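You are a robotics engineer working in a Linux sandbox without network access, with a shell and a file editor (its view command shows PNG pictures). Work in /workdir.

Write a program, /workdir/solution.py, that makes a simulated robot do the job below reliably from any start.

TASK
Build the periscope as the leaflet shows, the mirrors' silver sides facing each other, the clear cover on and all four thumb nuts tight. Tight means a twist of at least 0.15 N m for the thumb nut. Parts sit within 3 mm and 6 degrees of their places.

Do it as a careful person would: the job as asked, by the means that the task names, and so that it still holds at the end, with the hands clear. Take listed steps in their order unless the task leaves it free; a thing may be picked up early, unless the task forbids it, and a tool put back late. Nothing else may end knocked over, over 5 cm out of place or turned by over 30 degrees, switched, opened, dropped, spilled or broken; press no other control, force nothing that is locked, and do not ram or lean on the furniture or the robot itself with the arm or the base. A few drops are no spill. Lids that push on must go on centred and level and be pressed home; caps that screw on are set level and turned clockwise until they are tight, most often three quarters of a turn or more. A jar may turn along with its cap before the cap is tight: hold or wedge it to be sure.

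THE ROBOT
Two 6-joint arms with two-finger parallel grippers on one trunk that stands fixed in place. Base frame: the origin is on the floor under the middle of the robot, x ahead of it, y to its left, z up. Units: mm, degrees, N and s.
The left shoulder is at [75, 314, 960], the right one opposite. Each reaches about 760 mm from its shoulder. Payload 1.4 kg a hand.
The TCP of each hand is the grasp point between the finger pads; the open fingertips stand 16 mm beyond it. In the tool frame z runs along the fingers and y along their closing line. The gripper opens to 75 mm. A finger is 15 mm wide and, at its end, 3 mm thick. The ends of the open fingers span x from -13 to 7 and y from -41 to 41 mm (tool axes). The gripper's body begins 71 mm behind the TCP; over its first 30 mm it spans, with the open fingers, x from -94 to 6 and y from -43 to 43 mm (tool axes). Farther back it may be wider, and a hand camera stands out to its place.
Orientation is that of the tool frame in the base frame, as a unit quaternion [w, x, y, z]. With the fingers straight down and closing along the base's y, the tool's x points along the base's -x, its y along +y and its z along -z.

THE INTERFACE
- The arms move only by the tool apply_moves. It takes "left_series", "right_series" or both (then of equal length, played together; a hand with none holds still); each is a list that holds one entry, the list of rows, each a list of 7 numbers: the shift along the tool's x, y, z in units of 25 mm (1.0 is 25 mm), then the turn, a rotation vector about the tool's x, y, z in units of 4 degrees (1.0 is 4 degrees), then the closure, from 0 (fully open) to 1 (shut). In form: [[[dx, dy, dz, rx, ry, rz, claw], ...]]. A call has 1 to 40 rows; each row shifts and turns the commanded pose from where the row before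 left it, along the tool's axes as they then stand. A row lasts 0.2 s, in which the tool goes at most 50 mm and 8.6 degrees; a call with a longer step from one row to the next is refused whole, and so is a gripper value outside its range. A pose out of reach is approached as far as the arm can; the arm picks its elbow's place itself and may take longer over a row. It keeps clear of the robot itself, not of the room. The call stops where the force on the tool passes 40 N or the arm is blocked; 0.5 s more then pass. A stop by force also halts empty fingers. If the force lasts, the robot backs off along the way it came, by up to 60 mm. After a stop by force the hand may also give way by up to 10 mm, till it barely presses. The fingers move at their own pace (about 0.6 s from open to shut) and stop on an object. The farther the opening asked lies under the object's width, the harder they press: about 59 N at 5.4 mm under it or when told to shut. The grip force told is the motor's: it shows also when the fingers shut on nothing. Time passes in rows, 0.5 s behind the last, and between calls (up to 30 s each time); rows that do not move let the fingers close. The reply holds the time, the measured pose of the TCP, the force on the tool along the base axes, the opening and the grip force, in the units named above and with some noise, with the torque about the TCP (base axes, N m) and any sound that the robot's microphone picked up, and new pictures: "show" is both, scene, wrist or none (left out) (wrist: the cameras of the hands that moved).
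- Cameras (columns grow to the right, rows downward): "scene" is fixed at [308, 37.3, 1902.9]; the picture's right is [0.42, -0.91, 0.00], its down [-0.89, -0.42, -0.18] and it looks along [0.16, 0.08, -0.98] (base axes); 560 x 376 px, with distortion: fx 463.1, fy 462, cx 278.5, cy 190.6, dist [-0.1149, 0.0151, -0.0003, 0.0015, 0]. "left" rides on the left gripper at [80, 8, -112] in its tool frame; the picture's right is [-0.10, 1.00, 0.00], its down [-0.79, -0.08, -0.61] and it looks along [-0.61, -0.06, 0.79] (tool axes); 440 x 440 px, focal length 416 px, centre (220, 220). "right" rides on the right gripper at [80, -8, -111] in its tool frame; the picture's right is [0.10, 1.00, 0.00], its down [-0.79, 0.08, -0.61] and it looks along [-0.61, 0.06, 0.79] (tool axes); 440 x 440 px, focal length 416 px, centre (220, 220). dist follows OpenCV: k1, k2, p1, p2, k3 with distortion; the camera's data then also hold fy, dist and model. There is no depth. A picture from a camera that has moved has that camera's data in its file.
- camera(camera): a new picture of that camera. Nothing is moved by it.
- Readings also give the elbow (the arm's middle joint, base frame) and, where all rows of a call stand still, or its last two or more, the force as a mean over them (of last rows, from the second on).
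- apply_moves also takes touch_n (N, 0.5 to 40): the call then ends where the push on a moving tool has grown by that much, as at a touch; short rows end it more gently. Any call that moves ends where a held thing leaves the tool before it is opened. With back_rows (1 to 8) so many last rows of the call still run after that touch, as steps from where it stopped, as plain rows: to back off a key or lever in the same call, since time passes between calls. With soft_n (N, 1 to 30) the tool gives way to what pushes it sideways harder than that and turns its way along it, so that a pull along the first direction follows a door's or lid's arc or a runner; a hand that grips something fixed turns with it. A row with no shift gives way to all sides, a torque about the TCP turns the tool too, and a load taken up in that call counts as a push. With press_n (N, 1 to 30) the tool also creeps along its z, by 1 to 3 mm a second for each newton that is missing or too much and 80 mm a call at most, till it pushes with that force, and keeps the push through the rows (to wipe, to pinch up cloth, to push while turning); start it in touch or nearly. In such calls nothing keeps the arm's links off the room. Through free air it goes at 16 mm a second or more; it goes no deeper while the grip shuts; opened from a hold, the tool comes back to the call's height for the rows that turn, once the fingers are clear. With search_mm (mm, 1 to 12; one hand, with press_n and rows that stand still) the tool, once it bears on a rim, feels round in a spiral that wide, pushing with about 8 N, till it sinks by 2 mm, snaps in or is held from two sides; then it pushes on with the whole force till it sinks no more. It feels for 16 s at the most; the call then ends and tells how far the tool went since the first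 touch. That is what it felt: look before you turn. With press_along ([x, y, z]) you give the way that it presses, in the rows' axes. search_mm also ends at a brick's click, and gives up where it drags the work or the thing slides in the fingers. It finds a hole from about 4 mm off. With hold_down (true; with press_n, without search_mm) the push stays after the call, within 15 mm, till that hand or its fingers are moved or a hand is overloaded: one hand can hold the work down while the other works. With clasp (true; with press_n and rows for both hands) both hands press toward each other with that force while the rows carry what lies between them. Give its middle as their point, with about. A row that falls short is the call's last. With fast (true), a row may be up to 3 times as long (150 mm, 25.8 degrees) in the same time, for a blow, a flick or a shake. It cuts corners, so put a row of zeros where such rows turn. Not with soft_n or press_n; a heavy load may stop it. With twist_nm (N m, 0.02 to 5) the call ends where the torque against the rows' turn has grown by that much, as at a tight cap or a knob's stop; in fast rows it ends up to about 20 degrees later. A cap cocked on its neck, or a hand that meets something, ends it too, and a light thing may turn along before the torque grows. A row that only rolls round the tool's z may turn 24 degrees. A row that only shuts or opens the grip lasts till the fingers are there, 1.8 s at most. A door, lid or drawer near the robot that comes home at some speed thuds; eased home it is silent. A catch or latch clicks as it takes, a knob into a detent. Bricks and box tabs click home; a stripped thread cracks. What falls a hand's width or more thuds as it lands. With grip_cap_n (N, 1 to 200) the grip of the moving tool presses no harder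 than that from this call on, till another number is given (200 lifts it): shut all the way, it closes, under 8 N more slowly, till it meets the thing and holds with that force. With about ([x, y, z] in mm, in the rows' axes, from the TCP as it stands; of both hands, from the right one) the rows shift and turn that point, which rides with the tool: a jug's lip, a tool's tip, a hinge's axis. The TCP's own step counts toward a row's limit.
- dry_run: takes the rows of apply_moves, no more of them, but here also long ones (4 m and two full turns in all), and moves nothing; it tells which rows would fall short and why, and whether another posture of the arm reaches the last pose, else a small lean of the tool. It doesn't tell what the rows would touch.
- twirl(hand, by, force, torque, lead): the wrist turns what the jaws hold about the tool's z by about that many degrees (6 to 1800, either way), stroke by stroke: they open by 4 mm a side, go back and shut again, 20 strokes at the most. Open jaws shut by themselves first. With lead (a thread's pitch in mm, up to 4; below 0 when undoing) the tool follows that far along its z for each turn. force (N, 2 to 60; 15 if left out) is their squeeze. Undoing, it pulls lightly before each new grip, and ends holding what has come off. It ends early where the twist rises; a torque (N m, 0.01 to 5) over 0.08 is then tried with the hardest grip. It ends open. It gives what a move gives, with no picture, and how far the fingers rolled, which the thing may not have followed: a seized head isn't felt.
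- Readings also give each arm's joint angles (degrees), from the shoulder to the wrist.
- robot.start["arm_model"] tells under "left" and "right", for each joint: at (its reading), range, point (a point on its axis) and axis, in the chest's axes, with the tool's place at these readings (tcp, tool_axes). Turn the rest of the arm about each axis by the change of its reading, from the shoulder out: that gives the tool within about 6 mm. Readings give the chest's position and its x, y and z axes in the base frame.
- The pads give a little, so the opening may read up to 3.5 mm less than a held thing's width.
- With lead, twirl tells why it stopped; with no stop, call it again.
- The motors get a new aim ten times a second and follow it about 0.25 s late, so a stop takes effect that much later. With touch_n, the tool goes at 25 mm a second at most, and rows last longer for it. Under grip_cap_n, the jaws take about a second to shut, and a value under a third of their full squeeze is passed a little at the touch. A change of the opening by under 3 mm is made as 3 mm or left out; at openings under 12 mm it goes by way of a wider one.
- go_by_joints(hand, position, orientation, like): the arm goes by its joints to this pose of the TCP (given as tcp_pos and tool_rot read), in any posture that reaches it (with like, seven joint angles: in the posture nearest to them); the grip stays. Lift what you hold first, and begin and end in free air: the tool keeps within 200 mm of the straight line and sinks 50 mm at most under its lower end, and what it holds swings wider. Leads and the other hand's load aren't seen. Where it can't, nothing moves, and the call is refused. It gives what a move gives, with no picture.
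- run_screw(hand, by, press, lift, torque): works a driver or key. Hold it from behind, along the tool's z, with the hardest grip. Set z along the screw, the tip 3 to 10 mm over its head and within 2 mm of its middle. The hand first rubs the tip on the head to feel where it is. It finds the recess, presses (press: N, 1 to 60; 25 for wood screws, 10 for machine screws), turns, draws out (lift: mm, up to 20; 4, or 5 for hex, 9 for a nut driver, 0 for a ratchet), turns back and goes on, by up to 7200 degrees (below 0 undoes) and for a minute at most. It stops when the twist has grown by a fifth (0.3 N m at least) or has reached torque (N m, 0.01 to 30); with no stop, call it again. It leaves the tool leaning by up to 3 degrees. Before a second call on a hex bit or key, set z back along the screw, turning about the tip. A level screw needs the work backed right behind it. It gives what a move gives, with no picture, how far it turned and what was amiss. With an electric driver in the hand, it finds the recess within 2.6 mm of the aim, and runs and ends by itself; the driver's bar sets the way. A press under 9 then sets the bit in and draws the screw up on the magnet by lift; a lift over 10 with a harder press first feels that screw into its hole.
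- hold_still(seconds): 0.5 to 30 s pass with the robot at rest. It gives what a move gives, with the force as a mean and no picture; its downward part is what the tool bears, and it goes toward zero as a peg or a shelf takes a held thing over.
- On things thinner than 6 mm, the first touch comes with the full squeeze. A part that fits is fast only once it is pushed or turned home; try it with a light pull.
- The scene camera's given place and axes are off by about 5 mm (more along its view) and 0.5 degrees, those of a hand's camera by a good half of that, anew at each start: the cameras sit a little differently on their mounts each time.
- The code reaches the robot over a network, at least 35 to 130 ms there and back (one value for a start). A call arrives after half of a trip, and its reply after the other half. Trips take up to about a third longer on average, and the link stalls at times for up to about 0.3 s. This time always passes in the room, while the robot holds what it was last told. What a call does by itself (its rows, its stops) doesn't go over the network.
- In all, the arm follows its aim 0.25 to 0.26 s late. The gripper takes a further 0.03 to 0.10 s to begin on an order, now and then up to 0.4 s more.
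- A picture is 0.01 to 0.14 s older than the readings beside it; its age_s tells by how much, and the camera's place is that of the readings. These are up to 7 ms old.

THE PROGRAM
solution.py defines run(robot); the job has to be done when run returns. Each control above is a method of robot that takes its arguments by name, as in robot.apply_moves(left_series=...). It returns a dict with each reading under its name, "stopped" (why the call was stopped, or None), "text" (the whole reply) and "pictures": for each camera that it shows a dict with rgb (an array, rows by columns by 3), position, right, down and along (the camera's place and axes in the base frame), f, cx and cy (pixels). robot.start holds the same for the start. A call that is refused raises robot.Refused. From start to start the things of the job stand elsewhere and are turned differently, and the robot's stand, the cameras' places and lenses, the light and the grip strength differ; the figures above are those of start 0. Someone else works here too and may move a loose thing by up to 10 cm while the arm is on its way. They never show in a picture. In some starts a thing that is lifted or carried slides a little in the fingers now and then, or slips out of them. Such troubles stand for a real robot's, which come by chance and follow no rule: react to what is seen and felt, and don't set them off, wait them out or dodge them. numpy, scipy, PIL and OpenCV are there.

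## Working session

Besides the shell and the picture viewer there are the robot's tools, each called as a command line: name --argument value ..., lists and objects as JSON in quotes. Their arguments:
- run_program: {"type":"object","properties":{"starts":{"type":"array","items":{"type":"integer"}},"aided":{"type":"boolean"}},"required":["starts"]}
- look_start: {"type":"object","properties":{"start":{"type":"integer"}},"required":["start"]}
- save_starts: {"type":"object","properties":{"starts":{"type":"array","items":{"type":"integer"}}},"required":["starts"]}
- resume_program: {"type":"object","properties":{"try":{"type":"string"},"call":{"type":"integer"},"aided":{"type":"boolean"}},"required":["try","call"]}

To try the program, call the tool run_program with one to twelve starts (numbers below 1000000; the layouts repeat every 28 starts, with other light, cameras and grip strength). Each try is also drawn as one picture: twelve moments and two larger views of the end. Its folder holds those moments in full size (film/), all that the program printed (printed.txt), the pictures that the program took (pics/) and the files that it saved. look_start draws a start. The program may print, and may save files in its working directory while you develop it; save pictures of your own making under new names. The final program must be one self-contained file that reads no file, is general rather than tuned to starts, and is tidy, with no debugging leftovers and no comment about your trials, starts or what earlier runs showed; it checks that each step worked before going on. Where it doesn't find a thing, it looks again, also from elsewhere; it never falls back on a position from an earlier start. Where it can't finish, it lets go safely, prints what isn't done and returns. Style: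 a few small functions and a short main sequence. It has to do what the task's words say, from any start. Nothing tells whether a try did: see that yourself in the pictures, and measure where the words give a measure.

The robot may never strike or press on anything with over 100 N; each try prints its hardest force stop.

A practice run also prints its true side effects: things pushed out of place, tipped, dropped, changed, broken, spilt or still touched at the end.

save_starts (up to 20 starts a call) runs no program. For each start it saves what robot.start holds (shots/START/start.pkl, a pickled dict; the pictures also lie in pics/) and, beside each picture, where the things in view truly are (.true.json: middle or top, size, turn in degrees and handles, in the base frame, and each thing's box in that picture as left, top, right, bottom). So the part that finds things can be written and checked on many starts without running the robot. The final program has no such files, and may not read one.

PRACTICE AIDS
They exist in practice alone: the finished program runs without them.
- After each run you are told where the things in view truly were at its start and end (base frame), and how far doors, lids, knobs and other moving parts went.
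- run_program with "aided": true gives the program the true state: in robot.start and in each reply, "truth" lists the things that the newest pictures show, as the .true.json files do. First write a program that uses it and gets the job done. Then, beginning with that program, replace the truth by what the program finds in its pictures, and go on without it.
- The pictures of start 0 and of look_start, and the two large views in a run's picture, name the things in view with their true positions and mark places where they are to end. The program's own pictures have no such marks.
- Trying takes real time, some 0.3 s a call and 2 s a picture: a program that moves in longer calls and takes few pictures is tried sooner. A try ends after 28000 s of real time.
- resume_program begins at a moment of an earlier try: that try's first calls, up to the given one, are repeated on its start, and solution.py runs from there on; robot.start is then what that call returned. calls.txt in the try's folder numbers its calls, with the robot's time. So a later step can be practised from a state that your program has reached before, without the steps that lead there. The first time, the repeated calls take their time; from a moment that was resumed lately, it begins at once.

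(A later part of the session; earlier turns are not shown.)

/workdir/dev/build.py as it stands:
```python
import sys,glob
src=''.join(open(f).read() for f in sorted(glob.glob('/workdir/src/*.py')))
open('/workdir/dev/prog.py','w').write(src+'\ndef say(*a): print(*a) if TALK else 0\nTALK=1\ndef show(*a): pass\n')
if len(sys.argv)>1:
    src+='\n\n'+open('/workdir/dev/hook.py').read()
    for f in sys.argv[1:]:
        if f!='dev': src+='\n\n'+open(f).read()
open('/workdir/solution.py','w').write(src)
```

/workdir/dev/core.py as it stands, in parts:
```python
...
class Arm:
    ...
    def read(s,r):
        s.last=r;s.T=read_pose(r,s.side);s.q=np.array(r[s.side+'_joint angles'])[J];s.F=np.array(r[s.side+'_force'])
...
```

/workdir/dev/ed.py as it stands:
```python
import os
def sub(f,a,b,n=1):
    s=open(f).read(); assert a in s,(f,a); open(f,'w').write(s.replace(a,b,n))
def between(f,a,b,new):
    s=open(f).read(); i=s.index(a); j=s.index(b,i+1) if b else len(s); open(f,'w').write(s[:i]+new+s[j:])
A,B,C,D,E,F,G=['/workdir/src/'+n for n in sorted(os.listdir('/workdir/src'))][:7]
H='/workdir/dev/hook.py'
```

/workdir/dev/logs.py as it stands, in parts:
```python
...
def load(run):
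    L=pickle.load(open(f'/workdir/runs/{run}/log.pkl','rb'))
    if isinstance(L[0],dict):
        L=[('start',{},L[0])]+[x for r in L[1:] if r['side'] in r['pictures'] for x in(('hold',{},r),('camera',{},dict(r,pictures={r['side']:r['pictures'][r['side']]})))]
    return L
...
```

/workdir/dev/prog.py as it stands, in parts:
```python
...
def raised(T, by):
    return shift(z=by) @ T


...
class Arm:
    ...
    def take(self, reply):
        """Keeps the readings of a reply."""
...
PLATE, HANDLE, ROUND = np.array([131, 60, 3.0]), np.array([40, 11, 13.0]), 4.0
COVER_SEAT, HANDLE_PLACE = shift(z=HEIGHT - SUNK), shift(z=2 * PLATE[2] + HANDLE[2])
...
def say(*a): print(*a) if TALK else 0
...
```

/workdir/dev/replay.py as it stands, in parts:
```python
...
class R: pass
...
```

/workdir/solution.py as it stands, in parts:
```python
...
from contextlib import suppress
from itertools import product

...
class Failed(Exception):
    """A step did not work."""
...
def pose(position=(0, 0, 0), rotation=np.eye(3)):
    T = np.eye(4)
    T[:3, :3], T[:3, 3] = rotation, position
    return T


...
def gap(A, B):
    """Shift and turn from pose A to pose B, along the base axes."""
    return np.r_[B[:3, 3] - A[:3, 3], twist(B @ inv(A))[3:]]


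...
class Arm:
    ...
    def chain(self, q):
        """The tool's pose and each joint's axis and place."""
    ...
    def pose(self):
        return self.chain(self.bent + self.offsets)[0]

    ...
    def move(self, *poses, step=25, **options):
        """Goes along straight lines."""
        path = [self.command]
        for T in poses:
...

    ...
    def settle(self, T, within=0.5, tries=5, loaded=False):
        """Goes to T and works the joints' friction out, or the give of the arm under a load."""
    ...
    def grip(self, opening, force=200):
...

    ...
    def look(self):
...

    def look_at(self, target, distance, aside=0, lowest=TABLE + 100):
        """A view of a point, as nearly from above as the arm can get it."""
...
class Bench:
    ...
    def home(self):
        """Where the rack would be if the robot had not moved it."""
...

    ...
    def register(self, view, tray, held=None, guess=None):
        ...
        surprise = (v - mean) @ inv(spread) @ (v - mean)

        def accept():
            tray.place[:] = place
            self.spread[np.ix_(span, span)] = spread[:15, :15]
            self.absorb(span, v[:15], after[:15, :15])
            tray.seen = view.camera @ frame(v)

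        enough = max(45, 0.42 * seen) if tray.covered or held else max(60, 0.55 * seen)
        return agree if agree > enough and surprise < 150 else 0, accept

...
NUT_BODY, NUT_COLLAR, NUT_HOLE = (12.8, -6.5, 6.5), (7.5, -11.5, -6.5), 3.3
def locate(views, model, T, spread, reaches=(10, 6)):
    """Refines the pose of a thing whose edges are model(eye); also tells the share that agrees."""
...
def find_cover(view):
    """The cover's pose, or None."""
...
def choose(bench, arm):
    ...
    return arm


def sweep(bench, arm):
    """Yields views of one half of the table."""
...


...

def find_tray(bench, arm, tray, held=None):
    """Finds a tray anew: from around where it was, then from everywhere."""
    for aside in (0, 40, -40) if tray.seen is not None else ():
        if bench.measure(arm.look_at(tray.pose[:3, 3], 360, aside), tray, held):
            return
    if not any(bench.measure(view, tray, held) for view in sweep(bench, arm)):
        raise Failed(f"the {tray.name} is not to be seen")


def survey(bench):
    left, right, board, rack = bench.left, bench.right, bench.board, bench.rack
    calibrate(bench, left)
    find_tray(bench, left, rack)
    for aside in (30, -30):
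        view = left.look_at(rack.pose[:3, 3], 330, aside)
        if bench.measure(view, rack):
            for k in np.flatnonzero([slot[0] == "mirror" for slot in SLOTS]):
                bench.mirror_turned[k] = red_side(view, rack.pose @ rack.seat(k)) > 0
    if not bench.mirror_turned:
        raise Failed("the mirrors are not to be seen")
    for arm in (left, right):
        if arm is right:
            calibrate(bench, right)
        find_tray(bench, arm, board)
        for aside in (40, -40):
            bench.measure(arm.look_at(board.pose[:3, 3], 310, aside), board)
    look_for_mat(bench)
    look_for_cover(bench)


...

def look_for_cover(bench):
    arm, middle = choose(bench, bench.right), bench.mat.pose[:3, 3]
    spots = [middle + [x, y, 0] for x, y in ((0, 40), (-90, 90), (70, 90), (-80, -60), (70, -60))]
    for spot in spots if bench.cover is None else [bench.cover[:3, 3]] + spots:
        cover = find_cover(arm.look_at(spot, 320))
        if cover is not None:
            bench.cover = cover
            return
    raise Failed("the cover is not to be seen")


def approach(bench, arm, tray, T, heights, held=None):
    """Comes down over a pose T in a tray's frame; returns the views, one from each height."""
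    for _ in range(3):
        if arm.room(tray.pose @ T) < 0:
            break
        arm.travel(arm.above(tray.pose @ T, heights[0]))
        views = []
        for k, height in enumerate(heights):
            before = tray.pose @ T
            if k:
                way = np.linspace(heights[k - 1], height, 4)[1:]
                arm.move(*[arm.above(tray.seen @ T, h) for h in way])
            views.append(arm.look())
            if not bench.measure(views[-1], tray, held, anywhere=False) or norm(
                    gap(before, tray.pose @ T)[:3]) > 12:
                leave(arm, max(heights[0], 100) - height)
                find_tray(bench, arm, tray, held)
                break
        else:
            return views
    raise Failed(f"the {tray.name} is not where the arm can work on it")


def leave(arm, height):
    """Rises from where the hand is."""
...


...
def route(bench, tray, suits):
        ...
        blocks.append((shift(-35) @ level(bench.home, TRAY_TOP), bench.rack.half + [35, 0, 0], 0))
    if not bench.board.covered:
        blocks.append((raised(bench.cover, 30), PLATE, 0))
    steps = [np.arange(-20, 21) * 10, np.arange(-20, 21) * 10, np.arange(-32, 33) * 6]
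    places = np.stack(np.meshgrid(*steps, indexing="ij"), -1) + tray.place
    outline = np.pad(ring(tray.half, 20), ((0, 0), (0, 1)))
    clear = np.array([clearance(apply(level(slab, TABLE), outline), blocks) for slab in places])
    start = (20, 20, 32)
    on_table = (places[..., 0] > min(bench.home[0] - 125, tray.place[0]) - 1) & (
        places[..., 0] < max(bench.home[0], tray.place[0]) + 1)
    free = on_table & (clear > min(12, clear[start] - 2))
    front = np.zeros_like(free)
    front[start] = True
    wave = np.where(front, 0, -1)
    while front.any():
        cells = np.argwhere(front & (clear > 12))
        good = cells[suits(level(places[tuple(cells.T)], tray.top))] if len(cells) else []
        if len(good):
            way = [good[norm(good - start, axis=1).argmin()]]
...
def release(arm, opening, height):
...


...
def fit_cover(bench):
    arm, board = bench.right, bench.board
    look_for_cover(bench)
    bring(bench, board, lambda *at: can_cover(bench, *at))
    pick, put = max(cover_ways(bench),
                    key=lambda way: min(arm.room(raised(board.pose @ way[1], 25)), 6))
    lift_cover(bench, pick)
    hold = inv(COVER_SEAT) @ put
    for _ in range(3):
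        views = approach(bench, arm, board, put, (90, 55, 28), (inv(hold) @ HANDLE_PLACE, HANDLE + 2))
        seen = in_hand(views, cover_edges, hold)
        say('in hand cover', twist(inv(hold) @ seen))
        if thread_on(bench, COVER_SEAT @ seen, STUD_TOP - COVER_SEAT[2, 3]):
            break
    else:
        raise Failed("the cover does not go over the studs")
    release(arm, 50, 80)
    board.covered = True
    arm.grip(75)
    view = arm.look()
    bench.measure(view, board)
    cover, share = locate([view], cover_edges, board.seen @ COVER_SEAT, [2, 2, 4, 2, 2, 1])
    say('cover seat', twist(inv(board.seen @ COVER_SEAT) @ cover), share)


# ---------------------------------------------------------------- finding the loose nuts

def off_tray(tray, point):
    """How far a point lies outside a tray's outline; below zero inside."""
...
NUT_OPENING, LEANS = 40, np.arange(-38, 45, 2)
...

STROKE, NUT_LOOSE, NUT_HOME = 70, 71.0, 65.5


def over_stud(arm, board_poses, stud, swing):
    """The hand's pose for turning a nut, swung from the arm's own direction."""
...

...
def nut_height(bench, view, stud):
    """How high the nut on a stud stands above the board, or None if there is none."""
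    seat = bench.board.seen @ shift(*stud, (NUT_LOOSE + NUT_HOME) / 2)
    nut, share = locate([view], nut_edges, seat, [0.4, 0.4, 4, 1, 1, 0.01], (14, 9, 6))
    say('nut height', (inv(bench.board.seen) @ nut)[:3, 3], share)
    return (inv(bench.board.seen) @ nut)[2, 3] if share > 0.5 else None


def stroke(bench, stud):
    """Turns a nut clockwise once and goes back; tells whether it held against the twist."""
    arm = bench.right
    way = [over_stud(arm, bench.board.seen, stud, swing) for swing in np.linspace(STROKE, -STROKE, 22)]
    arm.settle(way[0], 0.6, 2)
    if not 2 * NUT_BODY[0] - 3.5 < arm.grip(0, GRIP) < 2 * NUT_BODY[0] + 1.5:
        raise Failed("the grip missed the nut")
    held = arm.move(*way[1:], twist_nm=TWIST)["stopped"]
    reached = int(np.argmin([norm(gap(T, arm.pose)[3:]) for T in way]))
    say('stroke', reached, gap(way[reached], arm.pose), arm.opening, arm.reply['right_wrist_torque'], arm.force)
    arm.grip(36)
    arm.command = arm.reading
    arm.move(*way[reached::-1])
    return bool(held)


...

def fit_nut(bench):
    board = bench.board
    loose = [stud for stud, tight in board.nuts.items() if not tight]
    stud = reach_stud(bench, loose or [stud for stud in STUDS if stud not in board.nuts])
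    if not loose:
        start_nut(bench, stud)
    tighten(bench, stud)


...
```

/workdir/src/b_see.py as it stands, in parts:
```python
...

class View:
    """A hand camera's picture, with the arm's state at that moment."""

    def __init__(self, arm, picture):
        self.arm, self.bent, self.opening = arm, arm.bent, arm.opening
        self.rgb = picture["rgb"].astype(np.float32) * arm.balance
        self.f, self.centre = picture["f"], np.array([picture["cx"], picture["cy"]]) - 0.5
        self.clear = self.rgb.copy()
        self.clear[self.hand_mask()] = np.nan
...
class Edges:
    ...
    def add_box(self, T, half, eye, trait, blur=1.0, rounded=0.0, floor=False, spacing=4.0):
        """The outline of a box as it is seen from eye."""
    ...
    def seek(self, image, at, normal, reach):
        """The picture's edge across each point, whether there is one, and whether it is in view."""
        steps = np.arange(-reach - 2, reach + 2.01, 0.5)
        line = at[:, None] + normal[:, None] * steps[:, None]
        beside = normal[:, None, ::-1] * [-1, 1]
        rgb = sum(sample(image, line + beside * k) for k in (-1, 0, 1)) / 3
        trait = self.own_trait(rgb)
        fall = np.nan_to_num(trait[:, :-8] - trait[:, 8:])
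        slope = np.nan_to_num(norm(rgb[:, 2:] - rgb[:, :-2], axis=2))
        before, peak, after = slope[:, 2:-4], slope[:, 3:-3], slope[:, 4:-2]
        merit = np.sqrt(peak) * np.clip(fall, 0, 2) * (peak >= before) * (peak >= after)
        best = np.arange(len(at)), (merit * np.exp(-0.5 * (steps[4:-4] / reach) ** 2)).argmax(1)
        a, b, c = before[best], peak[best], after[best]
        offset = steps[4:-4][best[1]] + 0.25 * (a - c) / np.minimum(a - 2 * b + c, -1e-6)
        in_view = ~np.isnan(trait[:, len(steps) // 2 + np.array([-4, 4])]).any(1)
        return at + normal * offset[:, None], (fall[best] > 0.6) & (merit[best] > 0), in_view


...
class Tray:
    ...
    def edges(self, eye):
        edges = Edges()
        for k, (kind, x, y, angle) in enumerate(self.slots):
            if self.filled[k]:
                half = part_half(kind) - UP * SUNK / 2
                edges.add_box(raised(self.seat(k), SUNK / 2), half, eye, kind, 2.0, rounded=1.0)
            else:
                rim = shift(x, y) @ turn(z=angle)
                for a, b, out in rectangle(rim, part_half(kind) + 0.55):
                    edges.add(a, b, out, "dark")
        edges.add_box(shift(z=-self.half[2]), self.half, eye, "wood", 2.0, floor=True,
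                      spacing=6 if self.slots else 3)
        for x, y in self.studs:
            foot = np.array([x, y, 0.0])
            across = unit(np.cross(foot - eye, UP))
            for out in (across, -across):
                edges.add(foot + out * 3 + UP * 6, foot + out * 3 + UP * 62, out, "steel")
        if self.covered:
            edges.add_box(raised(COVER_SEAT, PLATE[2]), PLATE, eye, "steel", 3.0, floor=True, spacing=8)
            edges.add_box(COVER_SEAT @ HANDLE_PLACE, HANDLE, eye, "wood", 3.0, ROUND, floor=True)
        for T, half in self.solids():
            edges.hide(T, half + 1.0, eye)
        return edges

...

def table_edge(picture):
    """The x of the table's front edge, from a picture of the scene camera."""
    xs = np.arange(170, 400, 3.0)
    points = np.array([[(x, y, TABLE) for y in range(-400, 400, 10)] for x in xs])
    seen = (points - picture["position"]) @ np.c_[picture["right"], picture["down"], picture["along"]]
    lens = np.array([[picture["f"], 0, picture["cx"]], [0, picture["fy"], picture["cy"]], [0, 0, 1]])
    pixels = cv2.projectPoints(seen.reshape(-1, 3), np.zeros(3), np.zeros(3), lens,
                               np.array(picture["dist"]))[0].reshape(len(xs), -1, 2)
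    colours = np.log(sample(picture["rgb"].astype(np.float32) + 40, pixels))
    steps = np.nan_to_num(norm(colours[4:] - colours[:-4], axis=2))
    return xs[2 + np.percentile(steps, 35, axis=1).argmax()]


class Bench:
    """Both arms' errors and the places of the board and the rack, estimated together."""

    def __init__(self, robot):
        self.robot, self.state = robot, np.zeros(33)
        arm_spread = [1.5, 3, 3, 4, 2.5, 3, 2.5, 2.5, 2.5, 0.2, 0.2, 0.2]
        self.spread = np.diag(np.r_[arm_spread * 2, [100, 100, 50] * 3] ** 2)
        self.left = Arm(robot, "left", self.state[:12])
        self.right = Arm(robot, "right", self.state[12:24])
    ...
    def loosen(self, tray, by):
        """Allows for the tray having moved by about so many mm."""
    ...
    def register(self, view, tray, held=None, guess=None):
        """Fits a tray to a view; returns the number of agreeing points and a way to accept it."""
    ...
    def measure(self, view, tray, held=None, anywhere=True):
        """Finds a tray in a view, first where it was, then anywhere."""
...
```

View /workdir/v/a.png

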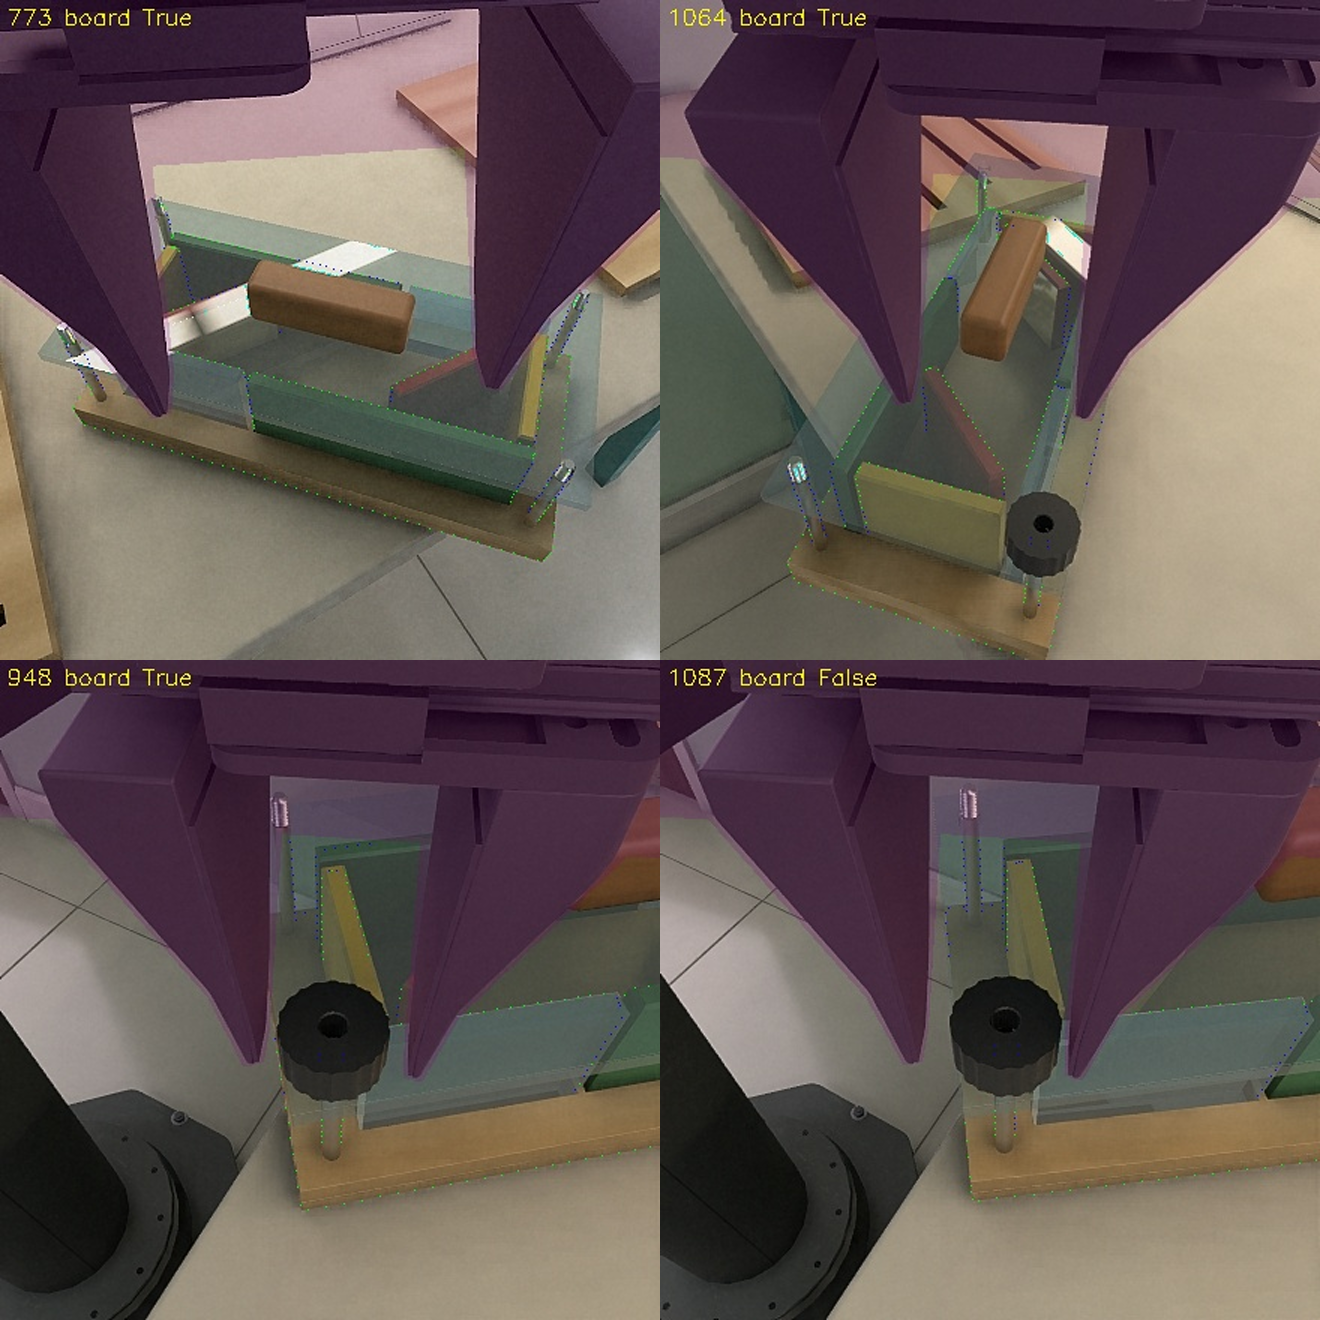

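```bash
cd /workdir/dev; python - <<'EOF'
from ed import *
between(B,'def table_edge','class Bench','')
sub(B,"""        if self.covered:
            edges.add_box(raised(COVER_SEAT, PLATE[2]), PLATE, eye, "steel", 3.0, floor=True, spacing=8)
            edges.add_box(COVER_SEAT @ HANDLE_PLACE, HANDLE, eye, "wood", 3.0, ROUND, floor=True)
""","")
sub(B,"(fall[best] > 0.6)","(fall[best] > FALL)")
sub(B,"class View:","FALL=0.6\nclass View:")
EOF
python build.py; cat > q2.py <<'EOF'
from replay import *
P.TALK=0
L=load('015_start0');D=pickle.load(open('/workdir/runs/015_start0/state_0695.pkl','rb'))
last=[];_f=P.fit
def f(*a,**k):
    o=_f(*a,**k);last[:]=o[2:];return o
P.fit=f
for P.FALL in (0.6,0.3,0.15):
  r=R();r.start=D['start'];b=Bench(r);b.state[:]=D['state'];b.__dict__.update(pickle.loads(pickle.dumps(D['b'])))
  for o,d in zip((b.left,b.right,b.board,b.rack,b.mat),D['arms']+D['trays']): o.__dict__.update(d)
  good=[];bad=[];rng=np.random.default_rng(0)
  for i,(n,k,rep) in enumerate(L):
    N=i+504
    if n=='camera' and N>745 and not 775<N<810 and N<1030:
        a=getattr(b,k['camera']);a.take(L[i-1][2]);v=View(a,rep['pictures'][k['camera']])
        b.board.nuts={(-119,-49):0} if N>835 else {}
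        b.loosen(b.board,5 if N==773 else 2)
        if N==773: b.board.place[:]=450,124,42
        ok=b.measure(v,b.board,None,False);good.append(last[0]/last[1])
        pl=b.board.place.copy()
        for _ in range(3):
            ang=rng.uniform(0,6.3);b.board.place[:]=pl+np.r_[np.array([np.cos(ang),np.sin(ang)])*rng.uniform(25,60),rng.normal()*5];b.register(v,b.board);bad.append(last[0]/max(last[1],100))
        b.board.place[:]=pl
  print(P.FALL,np.percentile(good,[0,25,50,100]),np.percentile(bad,[50,90,97,100]))
EOF
python q2.py
```

```text
0.6 [0.54 0.56 0.61 0.74] [0.05 0.11 0.16 0.2 ]
0.3 [0.61 0.67 0.72 0.82] [0.08 0.16 0.19 0.26]
0.15 [0.66 0.71 0.73 0.84] [0.12 0.2  0.24 0.32]
```

```bash
cd /workdir/dev; python - <<'EOF'
from ed import *
sub(B,"(fall[best] > FALL)","(fall[best] > 0.6)")
sub(B,"FALL=0.6\n","")
sub(B,"max(45, 0.42 * seen)","max(45, 0.4 * seen)")
sub(D,"""    on_table = (places[..., 0] > min(bench.home[0] - 125, tray.place[0]) - 1) & (
        places[..., 0] < max(bench.home[0], tray.place[0]) + 1)
""","""    # The table reaches at least as far forward as the rack and the cover's board that stand on it.
    front_edge = max(bench.home[0] - 125, bench.mat.place[0] - 155)
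    on_table = (places[..., 0] > min(front_edge, tray.place[0]) - 1) & (
        places[..., 0] < max(bench.home[0], tray.place[0]) + 1)
""")
between(D,'def look_for_cover','def approach','''def look_for_cover(bench):
    arm, middle = choose(bench, bench.right), bench.mat.pose[:3, 3]
    if bench.cover is not None:
        view = arm.look_at(bench.cover[:3, 3], 300)
        cover, share = locate([view], cover_edges, bench.cover, [5, 5, 3, 2, 2, 2], (14, 9, 6))
        if share > 0.65:
            bench.cover = cover
            return
    for x, y in ((0, 40), (-90, 90), (70, 90), (-80, -60), (70, -60), (-40, 200)):
        cover = find_cover(arm.look_at(middle + [x, y, 0], 320))
        if cover is not None:
            bench.cover = cover
            return
    raise Failed("the cover is not to be seen")


''')
between(E,"    release(arm, 50, 80)\n",None,'''    release(arm, 50, 80)
    arm.grip(75)
    view, board.covered = arm.look(), True
    if not bench.measure(view, board):
        view = find_tray(bench, arm, board)
    bench.cover, share = locate([view], cover_edges, board.seen @ COVER_SEAT, [2, 2, 4, 2, 2, 1])
    off = gap(board.seen @ COVER_SEAT, bench.cover)
    say('cover seat', off, share)
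    if share > 0.5 and (off[2] > 3 or norm(off[3:5]) > 2):
        board.covered = False
        raise Failed("the cover does not lie flat")
''')
between(D,'def find_tray','def survey','''def find_tray(bench, arm, tray, held=None):
    """Finds a tray anew: from around where it was, then from everywhere; returns the view."""
    around = (arm.look_at(tray.pose[:3, 3], 360, aside) for aside in (0, 40, -40))
    for view in chain(around if tray.seen is not None else (), sweep(bench, arm)):
        if bench.measure(view, tray, held):
            return view
    raise Failed(f"the {tray.name} is not to be seen")


''')
sub(A,"from itertools import product","from itertools import chain, product")
between(F,'def stroke','def fit_nut','''def stroke(arm, way):
    """Turns a nut along a way and goes back; tells whether it held against the twist at once."""
    if not 2 * NUT_BODY[0] - 3.5 < arm.grip(0, NUT_GRIP) < 2 * NUT_BODY[0] + 1.5:
        raise Failed("the grip missed the nut")
    stopped = arm.move(*raised(way, -2.5), twist_nm=NUT_TWIST)["stopped"]
    reached = int(np.argmin([norm(gap(T, arm.pose)[3:]) for T in way]))
    say('stroke', reached, gap(way[reached], arm.pose), arm.opening, arm.reply['right_wrist_torque'], arm.force)
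    arm.grip(36)
    arm.move(*way[reached::-1])
    return "torque" in (stopped or "") and reached < len(way) / 2


def tighten(bench, stud):
    """Turns the nut on a stud down until it has held twice and is seen to bear on the cover."""
    arm, board = choose(bench, bench.right), bench.board
    arm.claw, holds = 1 - NUT_OPENING / 75, 0
    start = inv(board.pose) @ over_stud(arm, board.pose, stud, STROKE)
    view = approach(bench, arm, board, start, (45, 15))[-1]
    way = np.array([over_stud(arm, board.seen, stud, swing)
                    for swing in np.linspace(STROKE, -STROKE, 22)])
    for count in range(1, 28):
        if view is not None:
            height = nut_height(bench, view, stud)
            if height is None:
                del board.nuts[stud]
                raise Failed("the nut is not on its stud")
            if holds >= 2 and height < NUT_HOME + 1.5:
                board.nuts[stud] = True
                return leave(arm, 60)
        if count == 1:
            arm.settle(way[0])
        holds = holds + 1 if stroke(arm, way) else 0
        view = arm.look() if holds >= 2 or count % 3 == 0 else None
        bench.loosen(board, 2)
        if view is not None and not (bench.measure(view, board, anywhere=False) and norm(
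                gap(way[0], over_stud(arm, board.seen, stud, STROKE))[:2]) < 5):
            raise Failed("the board has moved")
    raise Failed("the nut does not get tight")


''')
sub(F,"STROKE, NUT_LOOSE, NUT_HOME = 70, 71.0, 65.5","STROKE, NUT_LOOSE, NUT_HOME = 70, 71.0, 65.5\nNUT_GRIP, NUT_TWIST = 25, 0.25")
sub(F,"say('nut height', (inv(bench.board.seen) @ nut)[:3, 3], share)","say('nut height', (inv(bench.board.seen) @ nut)[:3, 3], share, nut[:2,3], bench.board.place)")
EOF
python build.py dev; python -c "import ast;ast.parse(open('/workdir/solution.py').read())"; python -m pyflakes /workdir/solution.py 2>&1 | head
```

```text
python3.13: No module named pyflakes
```

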